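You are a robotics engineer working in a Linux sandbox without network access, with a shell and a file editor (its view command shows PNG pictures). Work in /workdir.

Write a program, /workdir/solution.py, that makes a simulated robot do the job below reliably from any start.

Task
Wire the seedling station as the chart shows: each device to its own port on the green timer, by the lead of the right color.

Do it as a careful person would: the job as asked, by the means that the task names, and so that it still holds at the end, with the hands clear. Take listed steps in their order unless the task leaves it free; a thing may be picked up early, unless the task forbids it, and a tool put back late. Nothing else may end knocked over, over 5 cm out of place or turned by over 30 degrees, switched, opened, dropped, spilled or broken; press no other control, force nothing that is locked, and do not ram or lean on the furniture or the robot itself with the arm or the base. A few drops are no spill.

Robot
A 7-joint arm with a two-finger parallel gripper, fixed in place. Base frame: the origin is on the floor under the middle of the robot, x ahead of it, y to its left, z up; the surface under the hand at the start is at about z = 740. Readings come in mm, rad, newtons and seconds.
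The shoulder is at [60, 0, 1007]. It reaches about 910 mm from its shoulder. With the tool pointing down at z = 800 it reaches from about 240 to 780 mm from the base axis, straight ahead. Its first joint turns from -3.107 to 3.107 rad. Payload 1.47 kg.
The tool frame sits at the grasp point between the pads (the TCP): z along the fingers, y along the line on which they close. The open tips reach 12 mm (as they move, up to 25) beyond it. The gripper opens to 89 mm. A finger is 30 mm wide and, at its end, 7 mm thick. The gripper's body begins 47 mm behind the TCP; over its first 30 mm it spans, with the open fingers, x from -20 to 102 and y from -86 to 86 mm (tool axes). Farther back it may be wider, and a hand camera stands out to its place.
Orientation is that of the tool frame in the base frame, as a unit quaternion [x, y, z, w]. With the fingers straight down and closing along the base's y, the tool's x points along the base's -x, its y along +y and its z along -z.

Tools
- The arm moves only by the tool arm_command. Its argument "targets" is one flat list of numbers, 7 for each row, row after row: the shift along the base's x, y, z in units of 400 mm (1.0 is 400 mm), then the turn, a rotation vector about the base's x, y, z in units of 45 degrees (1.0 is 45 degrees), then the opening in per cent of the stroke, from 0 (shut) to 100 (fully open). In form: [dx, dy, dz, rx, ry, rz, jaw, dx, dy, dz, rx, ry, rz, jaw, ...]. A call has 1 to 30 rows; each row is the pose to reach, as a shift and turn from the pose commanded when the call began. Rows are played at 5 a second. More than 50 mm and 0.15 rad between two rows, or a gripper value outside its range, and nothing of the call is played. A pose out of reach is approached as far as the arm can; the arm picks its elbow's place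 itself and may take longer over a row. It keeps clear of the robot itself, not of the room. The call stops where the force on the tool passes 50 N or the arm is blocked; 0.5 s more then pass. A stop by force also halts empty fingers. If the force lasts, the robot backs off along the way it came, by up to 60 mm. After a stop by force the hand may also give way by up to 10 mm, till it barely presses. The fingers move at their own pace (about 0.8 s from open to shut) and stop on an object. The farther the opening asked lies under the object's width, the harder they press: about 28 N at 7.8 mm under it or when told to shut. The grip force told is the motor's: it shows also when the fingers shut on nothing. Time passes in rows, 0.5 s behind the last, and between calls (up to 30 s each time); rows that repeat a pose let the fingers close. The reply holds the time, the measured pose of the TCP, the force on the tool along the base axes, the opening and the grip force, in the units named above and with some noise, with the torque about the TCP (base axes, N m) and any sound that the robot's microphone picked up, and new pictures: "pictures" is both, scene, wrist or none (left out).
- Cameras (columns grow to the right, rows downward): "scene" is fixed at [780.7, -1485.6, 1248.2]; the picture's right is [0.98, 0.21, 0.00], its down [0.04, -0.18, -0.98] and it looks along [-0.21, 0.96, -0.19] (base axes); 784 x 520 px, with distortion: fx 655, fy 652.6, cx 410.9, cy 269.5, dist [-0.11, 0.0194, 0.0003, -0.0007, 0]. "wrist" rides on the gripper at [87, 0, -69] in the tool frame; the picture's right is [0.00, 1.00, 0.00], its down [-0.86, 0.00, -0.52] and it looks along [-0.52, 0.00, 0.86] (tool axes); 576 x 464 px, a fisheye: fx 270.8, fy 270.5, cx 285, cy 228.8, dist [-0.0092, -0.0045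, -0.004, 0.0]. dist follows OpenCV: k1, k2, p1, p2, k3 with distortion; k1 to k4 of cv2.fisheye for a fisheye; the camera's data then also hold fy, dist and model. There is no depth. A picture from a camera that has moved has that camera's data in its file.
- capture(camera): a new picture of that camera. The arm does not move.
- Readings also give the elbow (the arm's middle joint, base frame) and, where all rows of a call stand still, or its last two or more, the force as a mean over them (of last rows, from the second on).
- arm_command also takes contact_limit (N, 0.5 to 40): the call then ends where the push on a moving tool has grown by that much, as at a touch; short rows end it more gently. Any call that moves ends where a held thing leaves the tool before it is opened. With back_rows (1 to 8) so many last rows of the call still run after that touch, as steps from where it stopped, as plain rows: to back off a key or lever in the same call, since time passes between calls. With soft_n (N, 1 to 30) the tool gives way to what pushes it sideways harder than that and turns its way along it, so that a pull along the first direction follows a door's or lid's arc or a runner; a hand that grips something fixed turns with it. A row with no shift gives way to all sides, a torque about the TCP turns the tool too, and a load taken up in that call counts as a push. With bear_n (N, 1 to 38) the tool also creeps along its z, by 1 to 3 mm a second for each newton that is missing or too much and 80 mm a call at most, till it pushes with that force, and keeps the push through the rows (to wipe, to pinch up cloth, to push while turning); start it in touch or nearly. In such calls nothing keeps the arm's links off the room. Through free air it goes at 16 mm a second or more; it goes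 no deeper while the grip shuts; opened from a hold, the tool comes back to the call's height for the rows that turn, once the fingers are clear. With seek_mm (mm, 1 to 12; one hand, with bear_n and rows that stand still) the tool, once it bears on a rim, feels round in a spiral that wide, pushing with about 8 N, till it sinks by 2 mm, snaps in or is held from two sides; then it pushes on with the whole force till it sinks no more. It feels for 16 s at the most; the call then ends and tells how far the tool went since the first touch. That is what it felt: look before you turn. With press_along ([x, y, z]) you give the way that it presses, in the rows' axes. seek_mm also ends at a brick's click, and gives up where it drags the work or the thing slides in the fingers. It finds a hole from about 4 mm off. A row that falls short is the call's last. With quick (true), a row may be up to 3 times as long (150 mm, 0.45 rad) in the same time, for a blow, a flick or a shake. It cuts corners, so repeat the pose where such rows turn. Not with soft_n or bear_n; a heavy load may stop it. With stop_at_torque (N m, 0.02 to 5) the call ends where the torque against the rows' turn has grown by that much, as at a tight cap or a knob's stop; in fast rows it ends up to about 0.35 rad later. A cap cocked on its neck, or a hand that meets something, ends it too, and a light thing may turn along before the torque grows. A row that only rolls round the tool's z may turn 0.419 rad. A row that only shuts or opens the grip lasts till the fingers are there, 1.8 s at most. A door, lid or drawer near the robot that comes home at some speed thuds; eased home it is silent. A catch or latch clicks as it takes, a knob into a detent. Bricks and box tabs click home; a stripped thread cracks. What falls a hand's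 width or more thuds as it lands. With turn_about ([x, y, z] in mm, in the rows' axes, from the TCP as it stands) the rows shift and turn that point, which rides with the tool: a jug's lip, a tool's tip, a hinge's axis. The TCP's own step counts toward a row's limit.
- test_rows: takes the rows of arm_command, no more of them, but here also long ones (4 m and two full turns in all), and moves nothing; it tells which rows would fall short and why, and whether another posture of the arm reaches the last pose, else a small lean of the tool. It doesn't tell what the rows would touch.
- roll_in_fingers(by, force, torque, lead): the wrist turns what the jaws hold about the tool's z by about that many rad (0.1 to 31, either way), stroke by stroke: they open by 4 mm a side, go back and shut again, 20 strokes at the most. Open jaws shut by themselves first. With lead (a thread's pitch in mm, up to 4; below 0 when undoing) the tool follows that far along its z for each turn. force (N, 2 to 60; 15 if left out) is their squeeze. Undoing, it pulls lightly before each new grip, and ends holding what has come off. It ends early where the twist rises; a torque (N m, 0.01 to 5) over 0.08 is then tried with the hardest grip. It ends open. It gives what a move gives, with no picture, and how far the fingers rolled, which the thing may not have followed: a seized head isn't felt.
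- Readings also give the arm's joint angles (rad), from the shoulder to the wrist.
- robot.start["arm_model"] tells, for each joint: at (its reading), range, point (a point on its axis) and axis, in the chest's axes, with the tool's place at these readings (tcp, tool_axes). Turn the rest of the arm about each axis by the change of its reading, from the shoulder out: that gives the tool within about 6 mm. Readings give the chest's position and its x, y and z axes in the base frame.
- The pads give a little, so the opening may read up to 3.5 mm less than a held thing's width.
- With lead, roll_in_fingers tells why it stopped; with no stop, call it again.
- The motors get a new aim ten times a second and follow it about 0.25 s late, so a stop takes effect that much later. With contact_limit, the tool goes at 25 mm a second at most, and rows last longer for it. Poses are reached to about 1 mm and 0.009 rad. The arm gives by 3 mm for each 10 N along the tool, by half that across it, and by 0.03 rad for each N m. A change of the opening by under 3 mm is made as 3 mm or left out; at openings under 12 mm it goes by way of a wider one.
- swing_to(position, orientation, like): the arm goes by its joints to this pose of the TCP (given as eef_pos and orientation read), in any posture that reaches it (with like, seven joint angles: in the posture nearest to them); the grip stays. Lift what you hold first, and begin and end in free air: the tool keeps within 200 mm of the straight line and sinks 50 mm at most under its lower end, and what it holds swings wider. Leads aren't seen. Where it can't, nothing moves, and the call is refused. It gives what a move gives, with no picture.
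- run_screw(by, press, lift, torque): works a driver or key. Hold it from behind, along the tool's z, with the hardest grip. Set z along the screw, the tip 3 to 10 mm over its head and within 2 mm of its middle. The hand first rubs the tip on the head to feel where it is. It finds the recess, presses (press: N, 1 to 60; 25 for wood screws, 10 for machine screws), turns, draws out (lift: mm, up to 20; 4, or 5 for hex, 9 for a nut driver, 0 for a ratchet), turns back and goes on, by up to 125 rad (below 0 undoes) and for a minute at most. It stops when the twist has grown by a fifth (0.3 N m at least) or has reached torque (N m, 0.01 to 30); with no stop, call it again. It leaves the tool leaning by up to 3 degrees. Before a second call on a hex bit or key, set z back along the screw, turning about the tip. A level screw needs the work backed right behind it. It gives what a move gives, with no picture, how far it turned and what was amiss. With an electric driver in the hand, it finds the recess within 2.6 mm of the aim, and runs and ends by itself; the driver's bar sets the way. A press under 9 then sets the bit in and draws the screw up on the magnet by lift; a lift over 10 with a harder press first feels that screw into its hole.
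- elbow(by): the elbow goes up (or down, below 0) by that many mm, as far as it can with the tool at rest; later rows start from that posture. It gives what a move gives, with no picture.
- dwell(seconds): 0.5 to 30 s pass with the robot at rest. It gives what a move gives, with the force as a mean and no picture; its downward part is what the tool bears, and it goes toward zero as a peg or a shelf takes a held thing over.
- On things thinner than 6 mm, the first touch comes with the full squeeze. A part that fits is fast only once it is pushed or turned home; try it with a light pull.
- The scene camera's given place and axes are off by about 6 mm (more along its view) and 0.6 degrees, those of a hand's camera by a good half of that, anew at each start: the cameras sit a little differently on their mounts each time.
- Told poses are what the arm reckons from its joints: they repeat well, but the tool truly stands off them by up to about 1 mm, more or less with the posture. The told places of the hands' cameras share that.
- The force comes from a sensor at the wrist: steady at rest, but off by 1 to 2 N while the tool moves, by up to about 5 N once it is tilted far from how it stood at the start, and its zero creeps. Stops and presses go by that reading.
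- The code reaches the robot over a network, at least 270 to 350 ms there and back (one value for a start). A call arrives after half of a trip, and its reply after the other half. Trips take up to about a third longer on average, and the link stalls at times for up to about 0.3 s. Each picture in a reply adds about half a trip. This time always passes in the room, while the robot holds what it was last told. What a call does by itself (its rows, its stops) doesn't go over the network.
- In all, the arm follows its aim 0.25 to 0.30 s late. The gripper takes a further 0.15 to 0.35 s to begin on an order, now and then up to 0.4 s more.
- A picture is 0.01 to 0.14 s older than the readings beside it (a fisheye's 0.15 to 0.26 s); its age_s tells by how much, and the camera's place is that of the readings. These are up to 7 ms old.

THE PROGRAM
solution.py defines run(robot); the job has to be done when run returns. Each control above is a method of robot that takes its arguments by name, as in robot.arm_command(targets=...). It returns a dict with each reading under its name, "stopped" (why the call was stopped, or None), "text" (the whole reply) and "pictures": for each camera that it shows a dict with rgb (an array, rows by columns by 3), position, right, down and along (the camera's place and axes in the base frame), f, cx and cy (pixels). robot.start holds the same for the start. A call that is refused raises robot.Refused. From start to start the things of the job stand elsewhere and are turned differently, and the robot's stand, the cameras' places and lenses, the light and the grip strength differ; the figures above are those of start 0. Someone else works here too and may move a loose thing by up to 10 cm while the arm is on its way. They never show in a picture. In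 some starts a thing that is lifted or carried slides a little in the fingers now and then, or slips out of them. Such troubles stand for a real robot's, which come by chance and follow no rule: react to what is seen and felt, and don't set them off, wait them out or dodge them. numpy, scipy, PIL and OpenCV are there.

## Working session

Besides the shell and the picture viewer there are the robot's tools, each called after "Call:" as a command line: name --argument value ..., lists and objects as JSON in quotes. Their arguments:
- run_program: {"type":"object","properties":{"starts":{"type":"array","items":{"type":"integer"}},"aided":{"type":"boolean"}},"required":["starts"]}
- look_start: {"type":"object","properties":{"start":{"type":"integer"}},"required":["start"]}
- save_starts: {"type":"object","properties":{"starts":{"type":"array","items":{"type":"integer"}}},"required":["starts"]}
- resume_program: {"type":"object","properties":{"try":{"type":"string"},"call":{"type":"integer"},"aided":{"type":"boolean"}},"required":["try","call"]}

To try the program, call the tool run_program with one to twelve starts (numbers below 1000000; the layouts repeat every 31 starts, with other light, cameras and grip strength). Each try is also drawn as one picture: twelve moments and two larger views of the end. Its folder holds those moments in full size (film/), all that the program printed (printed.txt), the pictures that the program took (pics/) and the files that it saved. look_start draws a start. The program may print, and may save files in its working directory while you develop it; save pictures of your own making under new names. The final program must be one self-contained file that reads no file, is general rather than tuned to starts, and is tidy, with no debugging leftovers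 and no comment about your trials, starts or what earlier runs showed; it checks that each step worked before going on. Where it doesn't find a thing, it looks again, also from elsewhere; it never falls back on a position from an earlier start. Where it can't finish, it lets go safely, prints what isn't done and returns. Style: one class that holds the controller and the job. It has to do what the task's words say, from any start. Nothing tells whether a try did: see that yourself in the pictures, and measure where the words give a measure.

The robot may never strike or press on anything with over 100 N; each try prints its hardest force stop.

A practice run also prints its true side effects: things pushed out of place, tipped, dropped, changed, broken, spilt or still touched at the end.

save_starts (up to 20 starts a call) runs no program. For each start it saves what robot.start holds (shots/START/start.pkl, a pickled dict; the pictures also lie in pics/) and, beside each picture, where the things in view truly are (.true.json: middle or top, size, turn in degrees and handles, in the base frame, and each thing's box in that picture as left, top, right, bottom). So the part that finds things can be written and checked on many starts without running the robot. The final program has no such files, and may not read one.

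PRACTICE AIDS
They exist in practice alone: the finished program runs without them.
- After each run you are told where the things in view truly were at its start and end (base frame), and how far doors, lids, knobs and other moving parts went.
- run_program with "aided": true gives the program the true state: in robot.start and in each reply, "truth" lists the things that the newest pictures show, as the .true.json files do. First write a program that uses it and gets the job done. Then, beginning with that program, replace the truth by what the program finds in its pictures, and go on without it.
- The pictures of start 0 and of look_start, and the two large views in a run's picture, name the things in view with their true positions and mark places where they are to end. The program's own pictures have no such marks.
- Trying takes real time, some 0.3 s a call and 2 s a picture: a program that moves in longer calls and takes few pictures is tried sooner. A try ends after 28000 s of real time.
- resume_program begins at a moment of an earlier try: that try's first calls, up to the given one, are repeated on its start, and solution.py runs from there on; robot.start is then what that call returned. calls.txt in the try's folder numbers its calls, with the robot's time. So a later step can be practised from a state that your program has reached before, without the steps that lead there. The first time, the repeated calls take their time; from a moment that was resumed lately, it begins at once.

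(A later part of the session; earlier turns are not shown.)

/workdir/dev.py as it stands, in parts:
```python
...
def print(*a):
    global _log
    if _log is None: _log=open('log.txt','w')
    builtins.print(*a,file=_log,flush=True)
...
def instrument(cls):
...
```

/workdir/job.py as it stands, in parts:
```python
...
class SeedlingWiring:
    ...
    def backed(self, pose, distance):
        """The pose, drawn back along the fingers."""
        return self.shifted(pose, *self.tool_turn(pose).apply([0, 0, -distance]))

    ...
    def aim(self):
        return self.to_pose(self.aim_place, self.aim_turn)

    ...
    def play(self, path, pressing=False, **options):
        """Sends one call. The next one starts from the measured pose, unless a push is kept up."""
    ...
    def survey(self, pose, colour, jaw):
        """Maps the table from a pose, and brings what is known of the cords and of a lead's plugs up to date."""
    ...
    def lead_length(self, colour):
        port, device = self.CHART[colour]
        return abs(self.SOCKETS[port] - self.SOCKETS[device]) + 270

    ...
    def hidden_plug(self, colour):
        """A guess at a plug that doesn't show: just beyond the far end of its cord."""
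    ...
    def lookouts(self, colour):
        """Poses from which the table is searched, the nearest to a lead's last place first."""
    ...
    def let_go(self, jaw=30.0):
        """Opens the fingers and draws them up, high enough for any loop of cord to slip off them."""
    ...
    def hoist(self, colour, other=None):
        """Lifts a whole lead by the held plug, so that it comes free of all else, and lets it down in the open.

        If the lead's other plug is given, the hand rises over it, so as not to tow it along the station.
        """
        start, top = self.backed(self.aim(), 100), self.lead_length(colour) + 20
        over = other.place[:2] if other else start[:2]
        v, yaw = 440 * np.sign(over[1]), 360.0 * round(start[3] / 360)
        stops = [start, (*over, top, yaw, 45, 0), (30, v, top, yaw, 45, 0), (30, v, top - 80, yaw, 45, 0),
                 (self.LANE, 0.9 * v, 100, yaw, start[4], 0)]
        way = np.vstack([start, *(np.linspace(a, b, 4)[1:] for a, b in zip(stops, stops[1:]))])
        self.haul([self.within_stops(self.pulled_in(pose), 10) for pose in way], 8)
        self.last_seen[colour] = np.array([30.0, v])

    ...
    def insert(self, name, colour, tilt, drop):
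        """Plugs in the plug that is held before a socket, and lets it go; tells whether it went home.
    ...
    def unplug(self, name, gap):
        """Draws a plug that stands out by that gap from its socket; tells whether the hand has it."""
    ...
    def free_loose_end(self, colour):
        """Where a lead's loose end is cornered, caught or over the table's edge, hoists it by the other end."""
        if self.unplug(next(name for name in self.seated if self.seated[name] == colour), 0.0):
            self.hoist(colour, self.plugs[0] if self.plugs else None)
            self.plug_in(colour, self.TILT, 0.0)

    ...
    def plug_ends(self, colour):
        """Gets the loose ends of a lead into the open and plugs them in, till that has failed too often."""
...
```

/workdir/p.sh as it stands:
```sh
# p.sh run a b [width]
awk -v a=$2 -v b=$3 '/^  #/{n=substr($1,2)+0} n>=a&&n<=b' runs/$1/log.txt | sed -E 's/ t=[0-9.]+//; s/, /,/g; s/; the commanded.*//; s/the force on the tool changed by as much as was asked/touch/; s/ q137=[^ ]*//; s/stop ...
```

```bash
cd /workdir && cp solution_v11.py solution.py && cmp solution.py solution_v11.py && echo restored && ls runs/039_start529 && bash p.sh 039_start529 0 99 260
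```

```text
restored
calls.txt
film
film.png
log.txt
pics
printed.txt
solution.py
view_0002.pkl
view_0004.pkl
view_0043.pkl
#1 at=[-19.9,-78.3,41.8,0.4,15.2,0.1] F=[0.1,-0.1,1.0] w=24.7  stopped in row 1: touch
#2 at=[-90.7,-30.4,94.0,14.9,10.3,-0.1] F=[0.4,-0.2,0.8] w=16.0 PIC TRUE r[-202,-133,-322]/79/40 r[-17,-79,40]/2/89 y[-15,157,40]/0/90 y[-15,26,40]/0/90 b[107,-415,8]/-11/90 b[97,-462,8]/-11/90
measured False [439. -70.   0.] [0. 0. 0. 0. 0. 0.]
#3 at=[-59.3,-180.1,169.9,-17.8,-0.5,0.0] F=[0.3,-0.6,0.7] w=16.0  
#4 at=[-59.7,-179.9,170.0,-17.7,-0.6,-0.1] F=[0.3,-0.1,0.6] w=88.5 PIC TRUE r[-202,-133,-322]/79/40 r[-17,-79,40]/2/89 y[-15,157,40]/0/90 y[-15,26,40]/0/90 b[107,-415,8]/-11/90 b[97,-462,8]/-11/90 w[187,387,8]/-4/90 w[184,339,8]/-4/90
>> free_loose_end
>> unplug
#5 at=[-70.0,-77.7,150.3,-0.1,15.2,0.1] F=[0.3,-0.5,0.5] w=30.4  
#6 at=[-28.6,-78.3,68.6,-0.0,15.2,-0.1] F=[0.5,-0.3,0.6] w=30.4  
#7 at=[-20.5,-77.6,40.1,0.1,15.2,-0.2] F=[0.2,-0.1,0.7] w=30.4  
#8 at=[-20.7,-77.6,40.3,-0.0,14.8,-0.1] F=[0.2,-0.2,0.8] w=16.0 PIC TRUE r[-202,-133,-322]/79/40 r[-17,-78,40]/0/90 y[-15,157,40]/0/90 y[-15,26,40]/0/90 b[107,-415,8]/-11/90 b[97,-462,8]/-11/90
#9 at=[-45.1,-77.5,40.0,-0.0,14.8,-0.1] F=[0.1,-0.2,0.9] w=16.0 PIC heard: pop | TRUE r[-200,-113,-353]/70/39 r[-41,-78,40]/0/90 y[-15,157,40]/0/90 y[-15,26,40]/0/90 b[107,-415,8]/-11/90 b[97,-462,8]/-11/90
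<< unplug True
>> hoist
#10 at=[-71.0,-77.3,136.8,-0.0,14.8,-0.1] F=[-0.1,0.0,0.1] w=16.0 PIC TRUE r[-192,-98,-328]/89/40 r[-67,-78,137]/0/90 y[-15,157,40]/0/90 y[-15,26,40]/0/90 b[107,-415,8]/-11/90 b[97,-462,8]/-11/90 w[187,387,8]/-4/90 w[184,339,8]/-4/90
#11 at=[-70.7,-77.0,292.7,0.1,25.0,-0.1] F=[0.3,-0.1,-0.2] w=16.0 PIC TRUE r[-208,-86,-196]/110/39 r[-67,-77,293]/0/100 y[-15,157,40]/0/90 y[-15,26,40]/0/90 b[107,-415,8]/-11/90 b[97,-462,8]/-11/90 w[187,387,8]/-4/90 w[184,339,8]/-4/90
#12 at=[-70.5,-77.6,448.8,-0.2,34.8,0.3] F=[0.1,0.1,0.0] w=16.0 PIC TRUE r[-67,-78,450]/0/109 y[-15,157,40]/0/90 y[-15,26,40]/0/90 b[107,-415,8]/-11/90 b[97,-462,8]/-11/90 w[187,387,8]/-4/90 w[184,339,8]/-4/90
#13 at=[-69.9,-77.7,503.9,0.2,39.3,0.3] F=[-0.9,-0.3,-5.9] w=16.0 PIC stopped in row 4: touch
#14 at=[-71.1,-77.0,455.9,-0.2,35.6,-0.2] F=[0.3,0.0,0.3] w=16.0 PIC TRUE r[-203,-85,-68]/93/18 r[-67,-77,457]/0/110 y[-15,157,40]/0/90 y[-15,26,40]/0/90 b[107,-415,8]/-11/90 b[97,-462,8]/-11/90 w[187,387,8]/-4/90 w[184,339,8]/-4/90
<< hoist 
>> plug_in
#15 at=[-70.9,-77.0,455.7,-0.2,35.6,-0.2] F=[0.2,0.0,0.3] w=16.0 PIC TRUE r[-204,-85,-68]/92/18 r[-67,-77,457]/0/110 y[-15,157,40]/0/90 y[-15,26,40]/0/90 b[107,-415,8]/-11/90 b[97,-462,8]/-11/90 w[187,387,8]/-4/90 w[184,339,8]/-4/90
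#16 at=[-70.9,-77.0,455.7,-0.2,35.6,-0.2] F=[0.1,0.1,0.3] w=16.0 PIC TRUE r[-204,-86,-68]/92/17 r[-67,-77,457]/0/110 y[-15,157,40]/0/90 y[-15,26,40]/0/90 b[107,-415,8]/-11/90 b[97,-462,8]/-11/90 w[187,387,8]/-4/90 w[184,339,8]/-4/90
#17 at=[-68.5,-107.2,69.6,-0.1,35.6,-0.2] F=[0.0,0.2,0.5] w=16.0 PIC TRUE r[-210,-115,-401]/59/21 r[-65,-108,71]/0/110 y[-15,157,40]/0/90 y[-15,26,40]/0/90 b[107,-415,8]/-11/90 b[97,-462,8]/-11/90
#18 elbo at=[-68.2,-107.0,69.7,-0.1,35.6,-0.2] F=[-0.2,0.0,0.6] w=16.0  out of reach,approached as far as the arm can: row 1
#19 at=[-76.5,-101.6,70.3,-0.1,30.5,0.1] F=[0.2,0.0,0.6] w=16.0 PIC TRUE r[-206,-116,-406]/67/21 r[-72,-102,71]/0/105 y[-15,157,40]/0/90 y[-15,26,40]/0/90 b[107,-415,8]/-11/90 b[97,-462,8]/-11/90
#20 elbo at=[-76.2,-101.8,70.5,-0.1,30.6,0.1] F=[0.2,0.1,0.6] w=16.0  out of reach,approached as far as the arm can: row 1
#21 at=[-89.7,-95.0,69.7,-0.2,25.0,-0.2] F=[0.2,0.1,0.4] w=16.0 PIC TRUE r[-207,-115,-406]/66/21 r[-85,-95,70]/0/100 y[-15,157,40]/0/90 y[-15,26,40]/0/90 b[107,-415,8]/-11/90 b[97,-462,8]/-11/90
#22 at=[-107.3,-85.0,69.6,-0.2,20.3,0.4] F=[0.0,-0.2,0.6] w=16.0 PIC TRUE r[-205,-104,-428]/91/20 r[-103,-85,70]/0/95 y[-15,157,40]/0/90 y[-15,26,40]/0/90 b[107,-415,8]/-11/90 b[97,-462,8]/-11/90
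#23 at=[-120.5,-78.4,70.5,-0.2,15.1,-0.3] F=[0.2,0.0,0.5] w=16.0 PIC TRUE r[-201,-98,-435]/98/21 r[-116,-79,70]/0/90 y[-15,157,40]/0/90 y[-15,26,40]/0/90 b[107,-415,8]/-11/90 b[97,-462,8]/-11/90
#24 at=[-54.0,-77.9,68.4,0.4,15.1,0.2] F=[0.0,-0.1,0.4] w=16.0 PIC TRUE r[-207,-84,-387]/65/21 r[-50,-78,68]/0/90 y[-15,157,40]/0/90 y[-15,26,40]/0/90 b[107,-415,8]/-11/90 b[97,-462,8]/-11/90
#25 at=[-55.2,-77.6,69.6,-0.1,15.1,0.1] F=[0.0,-0.1,0.6] w=16.0 PIC TRUE r[-208,-82,-386]/65/21 r[-51,-78,69]/0/90 y[-15,157,40]/0/90 y[-15,26,40]/0/90 b[107,-415,8]/-11/90 b[97,-462,8]/-11/90
#26 at=[-46.7,-78.7,40.1,-0.1,14.9,-0.2] F=[0.2,-0.3,0.8] w=16.0 PIC TRUE r[-208,-82,-386]/65/21 r[-43,-79,40]/0/90 y[-15,157,40]/0/90 y[-15,26,40]/0/90 b[107,-415,8]/-11/90 b[97,-462,8]/-11/90
>> insert
#27 at=[-40.8,-78.0,39.4,-0.1,14.9,-0.2] F=[-0.2,-0.2,0.5] w=16.0 PIC TRUE r[-213,-84,-383]/63/21 r[-37,-78,39]/0/90 y[-15,157,40]/0/90 y[-15,26,40]/0/90 b[107,-415,8]/-11/90 b[97,-462,8]/-11/90
>> push_home
#28 at=[-28.1,-77.8,40.2,0.4,14.9,0.3] F=[0.4,-0.5,0.7] w=16.0 PIC stopped in row 7: touch
#29 at=[-28.5,-77.8,40.2,0.4,14.9,0.3] F=[0.1,-0.6,0.9] w=16.0 PIC TRUE r[-210,-81,-372]/67/21 r[-24,-78,40]/0/90 y[-15,157,40]/0/90 y[-15,26,40]/0/90 b[107,-415,8]/-11/90 b[97,-462,8]/-11/90
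#30 at=[-28.0,-77.6,40.4,-0.2,14.6,0.4] F=[-2.8,0.4,0.6] w=16.0 PIC TRUE r[-210,-81,-372]/67/21 r[-24,-78,40]/0/89 y[-15,157,40]/0/90 y[-15,26,40]/0/90 b[107,-415,8]/-11/90 b[97,-462,8]/-11/90
#31 at=[-27.0,-77.5,40.4,-0.0,14.8,-0.1] F=[-5.6,-0.5,1.2] w=16.0 PIC TRUE r[-213,-82,-371]/70/21 r[-23,-78,40]/0/90 y[-15,157,40]/0/90 y[-15,26,40]/0/90 b[107,-415,8]/-11/90 b[97,-462,8]/-11/90
#32 at=[-26.4,-77.4,40.4,-0.0,14.8,-0.1] F=[-8.9,-1.4,1.2] w=16.0 PIC TRUE r[-211,-81,-371]/70/21 r[-22,-78,40]/0/90 y[-15,157,40]/0/90 y[-15,26,40]/0/90 b[107,-415,8]/-11/90 b[97,-462,8]/-11/90
#33 at=[-25.4,-77.7,40.3,-0.1,14.7,0.2] F=[-11.1,-0.2,1.2] w=16.0 PIC TRUE r[-211,-81,-370]/70/21 r[-21,-78,40]/0/89 y[-15,157,40]/0/90 y[-15,26,40]/0/90 b[107,-415,8]/-11/90 b[97,-462,8]/-11/90
#34 at=[-25.0,-77.6,40.5,-0.2,14.5,0.1] F=[-14.0,-0.9,0.9] w=16.0 PIC TRUE r[-211,-81,-369]/71/21 r[-21,-78,40]/0/89 y[-15,157,40]/0/90 y[-15,26,40]/0/90 b[107,-415,8]/-11/90 b[97,-462,8]/-11/90
#35 at=[-24.2,-77.7,40.5,-0.1,14.8,0.1] F=[-18.3,-0.6,2.7] w=16.0 PIC TRUE r[-212,-81,-369]/71/21 r[-20,-78,40]/0/90 y[-15,157,40]/0/90 y[-15,26,40]/0/90 b[107,-415,8]/-11/90 b[97,-462,8]/-11/90
#36 at=[-23.7,-77.7,40.6,-0.1,14.6,-0.1] F=[-20.4,-0.7,0.8] w=16.0 PIC TRUE r[-212,-81,-369]/71/21 r[-20,-78,40]/0/89 y[-15,157,40]/0/90 y[-15,26,40]/0/90 b[107,-415,8]/-11/90 b[97,-462,8]/-11/90
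#37 at=[-23.3,-77.5,40.6,0.0,14.6,0.2] F=[-23.3,-0.7,0.4] w=16.0 PIC TRUE r[-212,-81,-369]/71/21 r[-19,-78,40]/0/89 y[-15,157,40]/0/90 y[-15,26,40]/0/90 b[107,-415,8]/-11/90 b[97,-462,8]/-11/90
#38 at=[-19.5,-77.7,40.1,0.1,15.3,-0.1] F=[-20.0,-0.3,-0.9] w=16.0 PIC heard: snap | TRUE r[-212,-81,-364]/73/21 r[-15,-78,40]/0/90 y[-15,157,40]/0/90 y[-15,26,40]/0/90 b[107,-415,8]/-11/90 b[97,-462,8]/-11/90
#39 at=[-19.4,-77.7,40.1,0.0,15.2,0.1] F=[-0.7,-0.1,0.3] w=16.0 PIC TRUE r[-212,-81,-364]/73/21 r[-15,-78,40]/0/90 y[-15,157,40]/0/90 y[-15,26,40]/0/90 b[107,-415,8]/-11/90 b[97,-462,8]/-11/90
<< push_home True
#40 at=[-19.4,-77.7,40.1,0.0,15.2,0.1] F=[0.2,-0.1,0.9] w=27.0  
#41 at=[-71.8,-77.9,233.2,-0.1,0.0,0.0] F=[0.4,-0.4,0.6] w=27.0  
<< insert True
<< plug_in True
<< free_loose_end 
#42 at=[-60.1,-180.3,170.0,-179.9,-0.2,-0.5] F=[0.2,-0.1,1.0] w=27.0  
#43 at=[-60.0,-180.2,169.6,179.9,-0.2,-0.5] F=[0.1,-0.3,0.9] w=88.5 PIC TRUE r[-212,-81,-364]/73/21 r[-15,-78,40]/0/90 y[-15,157,40]/0/90 y[-15,26,40]/0/90 b[107,-415,8]/-11/90 b[97,-462,8]/-11/90
```

View /workdir/runs/039_start529/film.png

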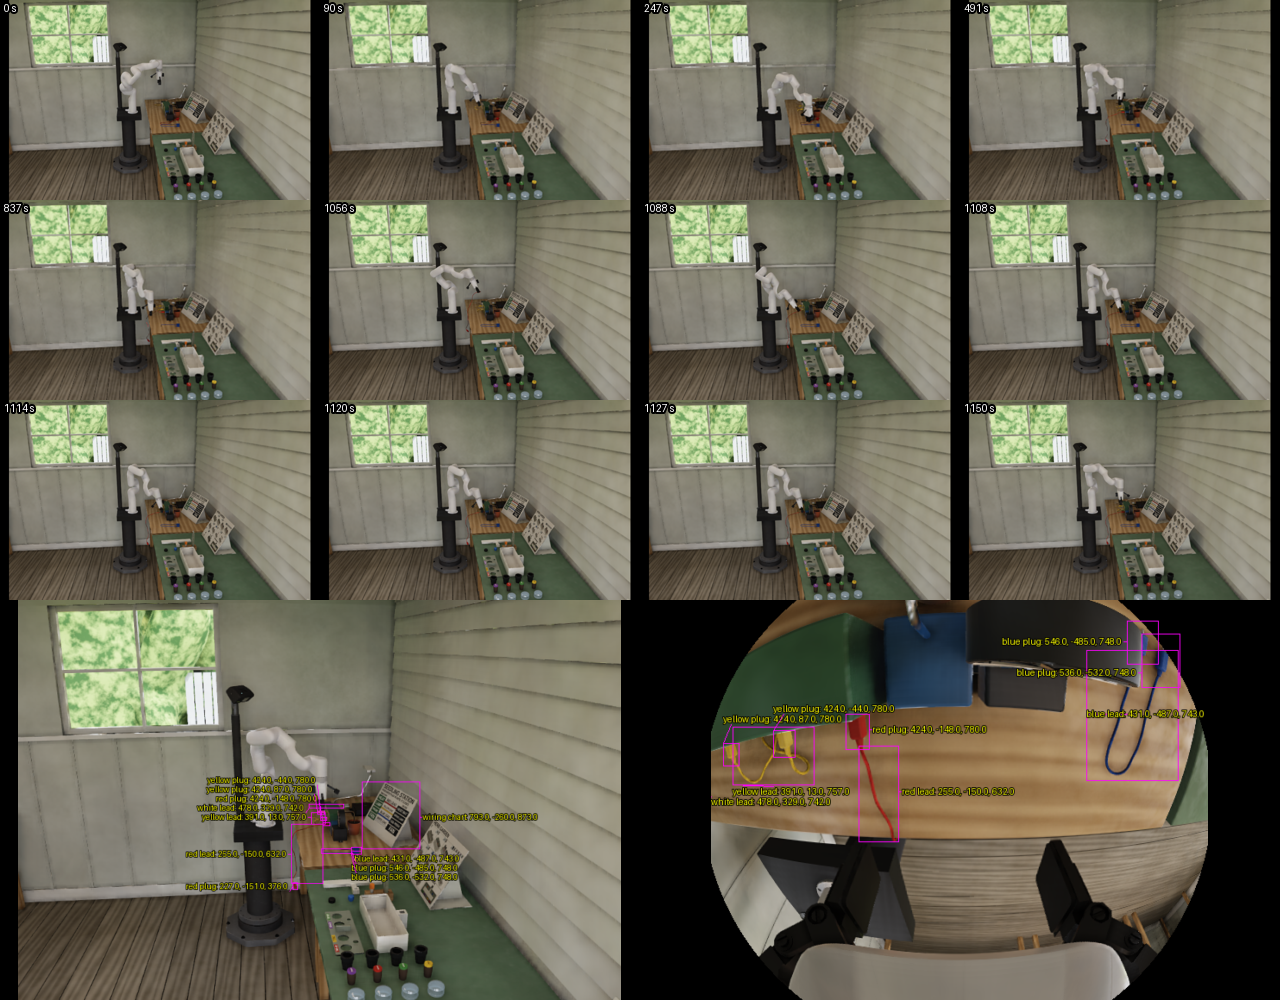

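```bash
cd /workdir && diff -r parts parts_v11 && python - <<'E'
p='parts/60_handling.py'; s=open(p).read()
old='''        If the lead's other plug is given, the hand rises over it, so as not to tow it along the station.
        """
        start, top = self.backed(self.aim(), 100), self.lead_length(colour) + 20
        over = other.place[:2] if other else start[:2]
        v, yaw = 440 * np.sign(over[1]), 360.0 * round(start[3] / 360)
        stops = [start, (*over, top, yaw, 45, 0), (30, v, top, yaw, 45, 0), (30, v, top - 80, yaw, 45, 0),
'''
new='''        If the lead's other plug is given, the hand rises over it, so as not to tow it along the station
        or hook it under the table's edge. Near that edge the hand leans less, to keep its wrist before the robot.
        """
        start, top = self.backed(self.aim(), 100), self.lead_length(colour) + 20
        over = np.maximum(other.place[:2], (self.BENCH[0] + 10, self.BENCH[2])) if other else start[:2]
        lean = np.interp(over[0], (self.BENCH[0], self.INNER_LANE), (self.TILT, 45))
        v, yaw = 440 * np.sign(over[1]), 360.0 * round(start[3] / 360)
        stops = [start, (*over, top, yaw, lean, 0), (30, v, top, yaw, 45, 0), (30, v, top - 80, yaw, 45, 0),
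'''
assert old in s; s=s.replace(old,new)
old='''        if self.unplug(next(name for name in self.seated if self.seated[name] == colour), 0.0):
            self.hoist(colour, self.plugs[0] if self.plugs else None)
'''
new='''        end = self.plugs[0] if self.plugs else self.hidden_plug(colour)
        if self.unplug(next(name for name in self.seated if self.seated[name] == colour), 0.0):
            self.hoist(colour, end)
'''
assert old in s; s=s.replace(old,new); open(p,'w').write(s)
E
bash build.sh && diff job.py solution_v11.py
cat > resume529.py <<'E'
import sys; sys.path.insert(0,'/workdir')
import numpy as np, job, dev
def run(robot):
    s=dev.instrument(job.SeedlingWiring)(robot)
    s.station=np.array([439.0,-70.0,0.0])
    s.seated={'timer LAMP':'yellow','grow lamp':'yellow','timer HEAT':'red'}
    s.pinched=dict.fromkeys(s.seated,False)
    s.jaw=s.reply['opening']
    s.let_go()
    s.last_seen['red']=np.array([-100.,-300.])
    for pose in list(s.lookouts('red'))[:3]:
        s.survey(pose,'red',89.0)
    g=s.hidden_plug('red'); dev.print('GUESS',g and g.place,s.plugs)
    haul=s.haul; play=s.play
    def shot(path,**o):
        o['pictures']='scene'
        return play(path,**o)
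    def h(*a):
        s.play=shot; r=haul(*a); s.play=play; return r
    s.haul=h
    s.free_loose_end('red')
    s.haul=haul
    s.plug_ends('red')
    dev.print('SEATED',s.seated)
E
cp resume529.py solution.py
```

```text
1089,1090c1089
<         If the lead's other plug is given, the hand rises over it, so as not to tow it along the station
<         or hook it under the table's edge. Near that edge the hand leans less, to keep its wrist before the robot.
---
>         If the lead's other plug is given, the hand rises over it, so as not to tow it along the station.
1093,1094c1092
<         over = np.maximum(other.place[:2], (self.BENCH[0] + 10, self.BENCH[2])) if other else start[:2]
<         lean = np.interp(over[0], (self.BENCH[0], self.INNER_LANE), (self.TILT, 45))
---
>         over = other.place[:2] if other else start[:2]
1096c1094
<         stops = [start, (*over, top, yaw, lean, 0), (30, v, top, yaw, 45, 0), (30, v, top - 80, yaw, 45, 0),
---
>         stops = [start, (*over, top, yaw, 45, 0), (30, v, top, yaw, 45, 0), (30, v, top - 80, yaw, 45, 0),
1256d1253
<         end = self.plugs[0] if self.plugs else self.hidden_plug(colour)
1258c1255
<             self.hoist(colour, end)
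---
>             self.hoist(colour, self.plugs[0] if self.plugs else None)
```

Call:
resume_program --try "038_start529" --call 376 --aided true

```text
start 529: the program ran to its end; ended at 1276 s after 89 calls; force stops 0; side effects: none; picture: runs/040_start529/film.png
truly, at the start (base frame, mm): red lead middle [459.0, -385.0, 744.0]; red plug middle [579.0, -301.0, 748.0], turned -109.0 degrees; red plug middle [564.0, -346.0, 748.0], turned -109.0 degrees; yellow lead middle [439.0, 241.0, 743.0]; yellow plug middle [545.0, 265.0, 748.0], turned -79.0 degrees; yellow plug middle [554.0, 218.0, 748.0], turned -79.0 degrees; blue lead middle [431.0, -487.0, 743.0]; blue plug middle [546.0, -485.0, 748.0], turned -101.0 degrees; blue plug middle [536.0, -532.0, 748.0], turned -101.0 degrees; white lead middle [478.0, 329.0, 742.0]; white plug middle [626.0, 317.0, 748.0], turned -94.0 degrees; white plug middle [623.0, 269.0, 748.0], turned -94.0 degrees
truly, at the end (base frame, mm): red lead middle [332.0, 14.0, 766.0]; red plug middle [424.0, 167.0, 780.0], turned 90.0 degrees; red plug middle [423.0, -148.0, 780.0], turned -91.0 degrees; yellow lead middle [391.0, 13.0, 757.0]; yellow plug middle [424.0, 87.0, 780.0], turned -90.0 degrees; yellow plug middle [424.0, -44.0, 780.0], turned -90.0 degrees; blue lead middle [431.0, -487.0, 743.0]; blue plug middle [546.0, -485.0, 748.0], turned -101.0 degrees; blue plug middle [537.0, -532.0, 748.0], turned -101.0 degrees; white lead middle [478.0, 329.0, 742.0]; white plug middle [626.0, 317.0, 748.0], turned -94.0 degrees; white plug middle [623.0, 269.0, 748.0], turned -94.0 degrees; seedling flat middle [750.0, 167.0, 779.0], turned -90.0 degrees
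```

```bash
cd /workdir && cp solution_v11.py solution.py && d=$(ls runs | tail -1) && echo $d && sed -E 's/ [ybw]\[[^ ]*//g; s/, /,/g; s/; the commanded.*//' runs/$d/log.txt | cut -c1-200
```

```text
040_start529
  #1 arm_ t=1015.9 at=[-20.6,-78.8,40.6,0.6,15.4,-0.4] F=[0.3,0.6,0.9] w=30.0 q137=-0.3,-0.1,2.3  
  #2 arm_ t=1024.7 at=[-73.5,-77.8,233.2,0.3,-0.2,0.2] F=[0.2,-0.2,0.7] w=30.0 q137=-0.5,0.0,2.7  
  #3 arm_ t=1026.2 at=[-59.5,-180.2,169.9,-17.9,-0.2,-0.0] F=[0.6,-0.4,0.8] w=30.0 q137=-0.6,-0.1,2.8  
  #4 arm_ t=1028.6 at=[-59.7,-179.6,170.0,-17.8,-0.1,-0.2] F=[0.2,-0.1,0.8] w=88.9 q137=-0.6,-0.1,2.8 PIC TRUE r[-202,-133,-322]/79/40 r[-17,-78,40]/1/90
  #5 arm_ t=1031.6 at=[0.0,-419.6,189.6,-32.4,-0.0,0.1] F=[0.3,-0.6,0.9] w=88.9 q137=-0.8,-0.2,2.7 PIC TRUE r[-202,-133,-322]/79/40 r[-17,-78,40]/1/90
  #6 arm_ t=1036.3 at=[-60.3,179.8,170.4,38.8,0.1,0.3] F=[-0.0,0.6,0.7] w=88.9 q137=-0.0,0.4,2.6 PIC TRUE r[-202,-133,-322]/79/40 r[-17,-78,40]/1/90
GUESS [-217.24873734 -132.96446609  171.86989765] []
>> free_loose_end
>> unplug
  #7 elbo t=1038.0 at=[-60.3,179.5,170.4,38.6,0.1,0.3] F=[0.2,-0.2,0.8] w=88.9 q137=-0.0,0.4,2.6  out of reach,approached as far as the arm can: row 1
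  #8 arm_ t=1040.2 at=[-70.3,-78.4,149.4,0.2,14.9,0.1] F=[0.4,-0.5,0.6] w=29.6 q137=-0.5,-0.1,2.5  
  #9 arm_ t=1041.7 at=[-28.6,-77.8,69.7,-0.2,14.9,-0.3] F=[0.2,-0.2,0.7] w=29.6 q137=-0.4,-0.0,2.5  
  #10 arm_ t=1044.2 at=[-21.0,-78.1,40.0,-0.1,15.1,0.1] F=[0.1,-0.1,0.8] w=29.6 q137=-0.3,-0.1,2.3  
  #11 arm_ t=1046.3 at=[-21.1,-77.7,39.0,-0.1,15.1,0.1] F=[0.3,0.5,0.8] w=16.0 q137=-0.3,-0.1,2.3  
  #12 arm_ t=1049.6 at=[-44.8,-77.5,39.2,0.0,15.2,0.0] F=[0.2,-0.1,0.5] w=16.0 q137=-0.3,-0.1,2.3  heard: pop
<< unplug True
>> hoist
  #13 arm_ t=1054.4 at=[-71.2,-78.3,136.3,0.0,15.2,0.0] F=[0.1,0.0,0.2] w=16.0 q137=-0.5,-0.0,2.5 PIC TRUE r[-191,-98,-327]/88/40 r[-67,-79,137]/0/90
  #14 arm_ t=1061.9 at=[-108.5,-95.7,291.4,0.0,15.6,0.0] F=[0.1,0.1,0.2] w=16.0 q137=-0.4,-0.2,2.6 PIC TRUE r[-104,-96,292]/0/91
  #15 arm_ t=1069.4 at=[-147.3,-113.8,448.7,-0.1,16.9,0.2] F=[0.1,-0.1,0.2] w=16.0 q137=-0.4,-0.2,2.5 PIC TRUE r[-205,-123,-46]/100/39 r[-143,-114,449]/0/94
  #16 arm_ t=1076.8 at=[-184.7,-132.9,604.7,-0.0,17.2,-0.2] F=[0.2,0.1,0.4] w=16.0 q137=-0.4,-0.4,2.5 PIC TRUE r[-243,-143,110]/99/40 r[-181,-133,605]/0/94
  #17 elbo t=1078.1 at=[-184.7,-133.0,604.6,-0.0,17.2,-0.2] F=[0.1,0.0,0.3] w=16.0 q137=-0.4,-0.4,2.5  out of reach,approached as far as the arm can: row 1
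  #18 arm_ t=1083.9 at=[-113.0,-236.3,604.7,0.2,26.5,-0.1] F=[0.1,0.1,0.3] w=16.0 q137=-0.4,-0.7,2.2 PIC TRUE r[-166,-243,102]/97/39 r[-109,-236,606]/0/103
  #19 elbo t=1085.2 at=[-113.2,-236.1,604.9,0.2,26.5,-0.2] F=[0.2,0.2,0.2] w=16.0 q137=-0.4,-0.7,2.2  out of reach,approached as far as the arm can: row 1
  #20 arm_ t=1089.0 at=[-74.6,-299.1,604.5,-0.1,36.1,0.0] F=[0.0,-0.1,0.3] w=16.0 q137=-0.5,-0.8,2.1 PIC TRUE r[-118,-309,97]/97/41 r[-71,-299,607]/0/113
  #21 elbo t=1090.3 at=[-74.3,-298.9,604.3,-0.1,36.1,0.0] F=[0.1,0.0,0.3] w=16.0 q137=-0.5,-0.8,2.1  out of reach,approached as far as the arm can: row 1
  #22 arm_ t=1093.3 at=[-44.5,-346.7,603.9,0.1,45.0,-0.0] F=[0.0,0.2,0.4] w=16.0 q137=-0.6,-0.8,2.0 PIC TRUE r[-63,-385,90]/101/41 r[-41,-347,607]/0/122
  #23 elbo t=1094.7 at=[-44.6,-346.4,604.0,0.1,45.0,-0.0] F=[0.0,0.1,0.3] w=16.0 q137=-0.6,-0.8,2.0  out of reach,approached as far as the arm can: row 1
  #24 arm_ t=1097.3 at=[-23.7,-373.8,577.3,0.1,45.0,-0.0] F=[0.1,0.2,0.4] w=16.0 q137=-0.7,-0.8,2.0 PIC TRUE r[-56,-393,62]/97/41 r[-20,-374,580]/0/122
  #25 elbo t=1098.6 at=[-23.9,-373.7,577.6,0.1,45.0,-0.0] F=[0.1,0.2,0.3] w=16.0 q137=-0.7,-0.8,2.0  out of reach,approached as far as the arm can: row 1
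  #26 arm_ t=1101.1 at=[-3.2,-397.4,551.0,0.1,45.0,-0.0] F=[-0.2,-0.2,0.0] w=16.0 q137=-0.7,-0.8,2.0 PIC TRUE r[-62,-382,36]/93/37 r[0,-397,554]/0/122
  #27 elbo t=1102.9 at=[-3.5,-397.2,551.8,-0.0,45.0,-0.1] F=[0.6,0.3,0.2] w=16.0 q137=-1.0,-0.2,2.0  out of reach,approached as far as the arm can: row 1
  #28 arm_ t=1105.3 at=[11.4,-415.6,524.2,0.1,45.1,-0.0] F=[0.0,0.1,0.7] w=16.0 q137=-1.0,-0.2,2.0 PIC TRUE r[-21,-435,21]/94/48 r[15,-416,527]/0/122
  #29 arm_ t=1112.0 at=[-20.5,-425.9,382.7,0.1,34.7,0.2] F=[0.3,0.1,0.5] w=16.0 q137=-1.0,-0.2,1.8 PIC TRUE r[-21,-435,21]/94/48 r[-17,-426,385]/0/112
  #30 arm_ t=1118.9 at=[-70.4,-410.5,242.3,-0.1,25.2,0.0] F=[0.1,0.5,0.4] w=16.0 q137=-0.9,-0.3,1.7 PIC TRUE r[-21,-435,21]/94/48 r[-67,-411,244]/0/102
  #31 arm_ t=1125.8 at=[-120.1,-396.0,99.2,0.0,15.5,0.0] F=[0.3,-0.1,0.8] w=16.0 q137=-0.9,-0.2,1.7 PIC TRUE r[-21,-435,21]/94/48 r[-116,-396,100]/0/92
<< hoist 
>> plug_in
  #32 arm_ t=1127.1 at=[-119.8,-396.1,99.8,0.0,15.5,0.0] F=[0.3,-0.1,0.9] w=16.0 q137=-0.9,-0.2,1.7 PIC TRUE r[-21,-435,21]/94/48 r[-116,-397,101]/0/93
  #33 arm_ t=1128.3 at=[-120.0,-396.2,98.5,0.0,15.5,0.0] F=[0.3,0.0,0.8] w=16.0 q137=-0.9,-0.2,1.7 PIC TRUE r[-21,-435,21]/94/48 r[-116,-397,99]/0/92
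  #34 arm_ t=1130.5 at=[-120.2,-396.4,70.1,0.0,15.5,0.0] F=[0.3,0.0,0.8] w=16.0 q137=-0.9,-0.2,1.6 PIC TRUE r[-21,-435,21]/94/48 r[-116,-397,71]/0/93
  #35 arm_ t=1134.8 at=[-120.1,-315.8,70.4,0.0,15.1,0.1] F=[0.4,0.0,0.8] w=16.0 q137=-0.8,-0.2,1.7 PIC TRUE r[-21,-435,21]/94/48 r[-116,-317,71]/0/92
  #36 arm_ t=1139.0 at=[-119.6,-237.3,69.7,0.0,15.1,0.0] F=[0.3,0.0,0.8] w=16.0 q137=-0.8,-0.2,1.8 PIC TRUE r[-7,-423,8]/159/90 r[-115,-238,70]/0/92
  #37 arm_ t=1143.2 at=[-120.4,-157.8,70.5,-0.0,15.5,-0.1] F=[0.3,-0.2,0.7] w=16.0 q137=-0.7,-0.1,2.0 PIC TRUE r[-3,-425,8]/170/90 r[-116,-158,71]/0/93
  #38 arm_ t=1147.4 at=[-119.7,-77.6,69.7,-0.0,15.1,-0.1] F=[0.1,-0.3,0.7] w=16.0 q137=-0.6,0.1,2.2 PIC TRUE r[-3,-425,8]/175/90 r[-115,-78,71]/0/92
  #39 arm_ t=1151.0 at=[-54.4,-77.9,68.9,-0.1,14.9,0.0] F=[0.1,-0.1,0.6] w=16.0 q137=-0.6,0.2,2.3 PIC TRUE r[-3,-425,8]/177/90 r[-50,-78,70]/0/92
  #40 arm_ t=1152.2 at=[-54.5,-77.8,69.0,-0.1,14.9,0.0] F=[0.2,-0.1,0.7] w=16.0 q137=-0.6,0.2,2.3 PIC TRUE r[-3,-425,8]/177/90 r[-50,-78,70]/0/92
  #41 arm_ t=1154.4 at=[-47.8,-78.6,40.1,-0.1,14.9,0.0] F=[0.1,-0.3,0.7] w=16.0 q137=-0.6,0.2,2.2 PIC TRUE r[-3,-425,8]/177/90 r[-43,-79,41]/0/92
>> insert
  #42 arm_ t=1156.3 at=[-40.2,-77.9,39.9,0.3,14.9,-0.0] F=[0.1,-0.3,0.7] w=16.0 q137=-0.6,0.2,2.2  
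>> push_home
  #43 arm_ t=1158.4 at=[-28.9,-77.4,38.8,-0.2,14.7,0.0] F=[0.5,-0.4,-1.4] w=16.0 q137=-0.6,0.2,2.3  stopped in row 6: the force on the tool changed by as much as was asked
  #44 arm_ t=1159.7 at=[-29.0,-77.4,38.9,-0.2,14.7,0.0] F=[0.2,-0.5,-1.7] w=16.0 q137=-0.6,0.2,2.3  
  #45 arm_ t=1161.1 at=[-28.0,-77.5,38.7,-0.1,14.9,0.0] F=[-3.4,0.1,-0.5] w=16.0 q137=-0.6,0.2,2.3  
  #46 arm_ t=1162.6 at=[-27.1,-77.6,38.5,0.1,14.9,0.1] F=[-6.1,0.4,0.8] w=16.0 q137=-0.6,0.2,2.3  
  #47 arm_ t=1164.1 at=[-26.6,-77.6,38.8,-0.1,14.8,0.1] F=[-9.0,-1.0,0.5] w=16.0 q137=-0.6,0.2,2.3  
  #48 arm_ t=1165.5 at=[-25.2,-77.4,38.9,-0.1,14.7,0.2] F=[-11.0,-0.8,1.5] w=16.0 q137=-0.6,0.2,2.3  
  #49 arm_ t=1167.0 at=[-24.6,-77.4,38.8,-0.1,14.9,-0.1] F=[-14.5,-1.0,0.6] w=16.0 q137=-0.6,0.2,2.3  
  #50 arm_ t=1168.4 at=[-24.3,-77.7,38.8,0.0,14.6,0.2] F=[-18.2,-0.8,1.9] w=16.0 q137=-0.6,0.2,2.3  
  #51 arm_ t=1169.8 at=[-24.1,-77.7,38.9,-0.1,14.4,0.2] F=[-20.7,-0.4,1.6] w=16.0 q137=-0.6,0.2,2.3  
  #52 arm_ t=1171.3 at=[-20.0,-77.5,38.7,0.0,15.1,0.1] F=[-18.2,-0.2,-1.2] w=16.0 q137=-0.6,0.2,2.3  heard: snap
  #53 arm_ t=1172.9 at=[-19.9,-77.5,38.7,0.0,15.2,0.0] F=[-0.1,-0.3,-2.1] w=16.0 q137=-0.6,0.2,2.3  
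<< push_home True
  #54 arm_ t=1174.6 at=[-20.1,-77.8,39.9,0.0,15.2,0.0] F=[0.2,-0.2,0.1] w=27.0 q137=-0.6,0.2,2.3  
  #55 arm_ t=1183.4 at=[-72.3,-77.8,233.1,-0.2,0.3,0.2] F=[0.3,-0.2,0.8] w=27.0 q137=-0.7,0.2,2.6  
<< insert True
<< plug_in True
<< free_loose_end 
  #56 arm_ t=1186.8 at=[0.0,-419.8,190.4,-32.0,-0.1,-0.1] F=[0.4,-0.2,1.0] w=27.0 q137=-0.9,0.0,2.8  
  #57 arm_ t=1189.8 at=[-0.1,-419.4,190.2,-32.0,-0.1,-0.1] F=[0.3,-0.3,1.0] w=88.5 q137=-0.9,0.0,2.8 PIC TRUE r[-3,-425,8]/177/90 r[-16,-78,39]/0/92
GRIP red -> ('red','direct',[-7.3,-426.8,13.0,-5.1,15.0,0.0],32.0,'cost 2.4','plug',[-1.3,-427.4,-5.1],'m0.82 s0.39') cpu 0.0 [[-1.0,-427.0,-5.0,0.82]]
  #58 arm_ t=1192.8 at=[-22.7,-426.0,70.5,-5.2,14.8,0.1] F=[0.2,-0.1,0.7] w=31.9 q137=-1.2,0.2,2.1 PIC TRUE r[-3,-425,8]/177/90
GRIP red -> ('red','direct',[-7.6,-424.2,13.0,354.0,15.0,0.0],32.0,'cost 1.2','plug',[-1.6,-424.9,354.0],'m0.83 s0.18') cpu 0.0 [[-2.0,-425.0,354.0,0.83]]
>> take
  #59 arm_ t=1194.8 at=[-14.3,-423.8,38.1,-6.0,15.0,-0.0] F=[0.0,-0.2,0.8] w=31.9 q137=-1.2,0.2,2.1  
  #60 arm_ t=1197.0 at=[-7.2,-424.5,13.0,-6.0,15.0,-0.0] F=[0.2,-0.2,1.0] w=31.9 q137=-1.1,0.2,2.1  
  #61 arm_ t=1199.1 at=[-7.2,-424.6,13.4,-6.0,15.1,-0.0] F=[0.3,-0.2,1.0] w=16.0 q137=-1.1,0.2,2.1  
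<< take True
>> plug_in
  #62 arm_ t=1202.2 at=[-21.9,-422.7,67.6,-6.0,15.1,-0.0] F=[0.1,-0.1,0.7] w=16.0 q137=-1.2,0.2,2.1  
  #63 arm_ t=1203.3 at=[-22.0,-422.8,68.4,-6.0,15.0,-0.0] F=[0.1,0.0,0.6] w=16.0 q137=-1.2,0.2,2.1  
  #64 arm_ t=1206.1 at=[-70.4,-422.8,70.2,-6.0,15.0,-0.0] F=[0.2,0.0,0.8] w=16.0 q137=-1.3,0.2,2.0  
  #65 arm_ t=1213.5 at=[-69.8,-259.5,69.6,-4.4,15.1,-0.1] F=[0.2,-0.2,0.7] w=16.0 q137=-1.2,0.3,2.0  
  #66 arm_ t=1220.8 at=[-70.3,-96.2,70.2,-3.0,15.2,0.2] F=[0.3,-0.2,0.8] w=16.0 q137=-1.0,0.5,2.1  
  #67 elbo t=1222.0 at=[-70.3,-96.5,70.2,-3.1,15.2,0.2] F=[0.4,-0.1,0.7] w=16.0 q137=-1.0,0.5,2.1  out of reach,approached as far as the arm can: row 1
  #68 arm_ t=1229.2 at=[-69.2,66.4,69.6,15.6,15.3,-0.1] F=[0.2,-0.1,0.5] w=16.0 q137=-0.6,0.7,2.2  
  #69 elbo t=1230.9 at=[-69.1,67.4,69.6,15.7,15.3,-0.0] F=[0.1,-0.2,0.5] w=16.0 q137=-0.1,0.1,2.6  out of reach,approached as far as the arm can: row 1
  #70 arm_ t=1238.4 at=[-70.3,230.2,69.9,67.4,14.9,-0.3] F=[0.2,-0.1,0.6] w=16.0 q137=0.4,0.0,2.0  
  #71 arm_ t=1241.5 at=[-52.9,230.7,69.3,0.2,15.5,12.0] F=[0.1,-0.2,0.8] w=16.0 q137=0.1,0.4,3.1  
  #72 elbo t=1242.6 at=[-53.4,230.1,69.1,0.3,15.5,11.9] F=[0.2,-0.1,0.8] w=16.0 q137=0.1,0.4,3.1  out of reach,approached as far as the arm can: row 1
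  #73 arm_ t=1243.6 at=[-53.6,230.3,68.9,-0.1,14.9,12.2] F=[0.3,-0.1,0.9] w=16.0 q137=0.1,0.4,3.1  
  #74 elbo t=1244.8 at=[-53.8,230.5,68.8,-0.1,14.9,12.2] F=[0.2,-0.1,0.9] w=16.0 q137=0.1,0.4,3.1  out of reach,approached as far as the arm can: row 1
  #75 arm_ t=1246.7 at=[-46.0,234.9,45.1,-0.1,15.0,12.2] F=[0.6,0.1,0.9] w=16.0 q137=0.2,0.4,3.0  
>> insert
  #76 arm_ t=1248.4 at=[-41.2,236.0,44.8,-0.0,15.2,12.0] F=[0.2,-0.1,0.8] w=16.0 q137=0.2,0.4,3.0  
>> push_home
  #77 arm_ t=1250.8 at=[-28.1,235.8,45.0,0.4,15.1,12.1] F=[0.1,0.2,0.9] w=16.0 q137=0.1,0.4,3.0  stopped in row 7: the force on the tool changed by as much as was asked
  #78 arm_ t=1252.1 at=[-28.2,235.8,45.0,0.4,15.1,12.1] F=[0.2,0.1,0.6] w=16.0 q137=0.1,0.4,3.0  
  #79 arm_ t=1253.5 at=[-28.2,235.9,45.2,0.2,14.8,12.1] F=[-3.5,1.2,0.8] w=16.0 q137=0.1,0.4,3.0  
  #80 arm_ t=1255.0 at=[-27.4,236.1,45.0,-0.2,14.8,12.0] F=[-6.3,0.5,2.0] w=16.0 q137=0.1,0.4,3.1  
  #81 arm_ t=1256.5 at=[-26.8,235.9,45.6,0.0,14.6,11.8] F=[-9.9,0.6,2.5] w=16.0 q137=0.1,0.4,3.1  
  #82 arm_ t=1257.9 at=[-25.5,235.9,45.3,-0.1,14.8,11.9] F=[-12.0,0.0,1.6] w=16.0 q137=0.1,0.4,3.1  
  #83 arm_ t=1259.3 at=[-25.0,235.8,45.5,0.0,14.6,11.8] F=[-14.2,0.1,0.3] w=16.0 q137=0.1,0.4,3.1  
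  #84 arm_ t=1260.8 at=[-24.8,235.8,45.3,0.1,14.8,11.7] F=[-17.3,0.7,0.9] w=16.0 q137=0.1,0.4,3.1  
  #85 arm_ t=1262.2 at=[-24.0,235.9,45.4,-0.1,14.8,12.0] F=[-21.5,-0.0,1.7] w=16.0 q137=0.1,0.4,3.1  
  #86 arm_ t=1263.7 at=[-19.8,236.1,45.1,-0.1,14.9,11.9] F=[-16.8,0.3,-1.3] w=16.0 q137=0.1,0.4,3.1  heard: snap
  #87 arm_ t=1265.4 at=[-19.9,236.2,45.2,-0.1,14.7,11.9] F=[-0.1,0.4,-2.3] w=16.0 q137=0.1,0.4,3.1  
<< push_home True
  #88 arm_ t=1267.0 at=[-20.2,235.4,46.0,-0.1,14.7,11.9] F=[0.2,-0.0,0.1] w=27.0 q137=0.1,0.4,3.1  
  #89 arm_ t=1275.6 at=[-69.5,197.0,229.8,37.0,0.4,-0.4] F=[0.3,-0.2,0.8] w=27.0 q137=-0.1,0.4,2.7  
<< insert True
<< plug_in True
SEATED {'timer LAMP': 'yellow','grow lamp': 'yellow','timer HEAT': 'red','heat mat': 'red'}
```

```bash
cd /workdir && cp job.py solution_v12.py && cp -r parts parts_v12 && cp job.py solution.py && python -c "import ast;ast.parse(open('solution.py').read())" && awk 'length>120' solution.py | wc -l && grep -nE "open\(|truth|import (dev|job|sys|os)|pickle" solution.py
```

```text
0
```

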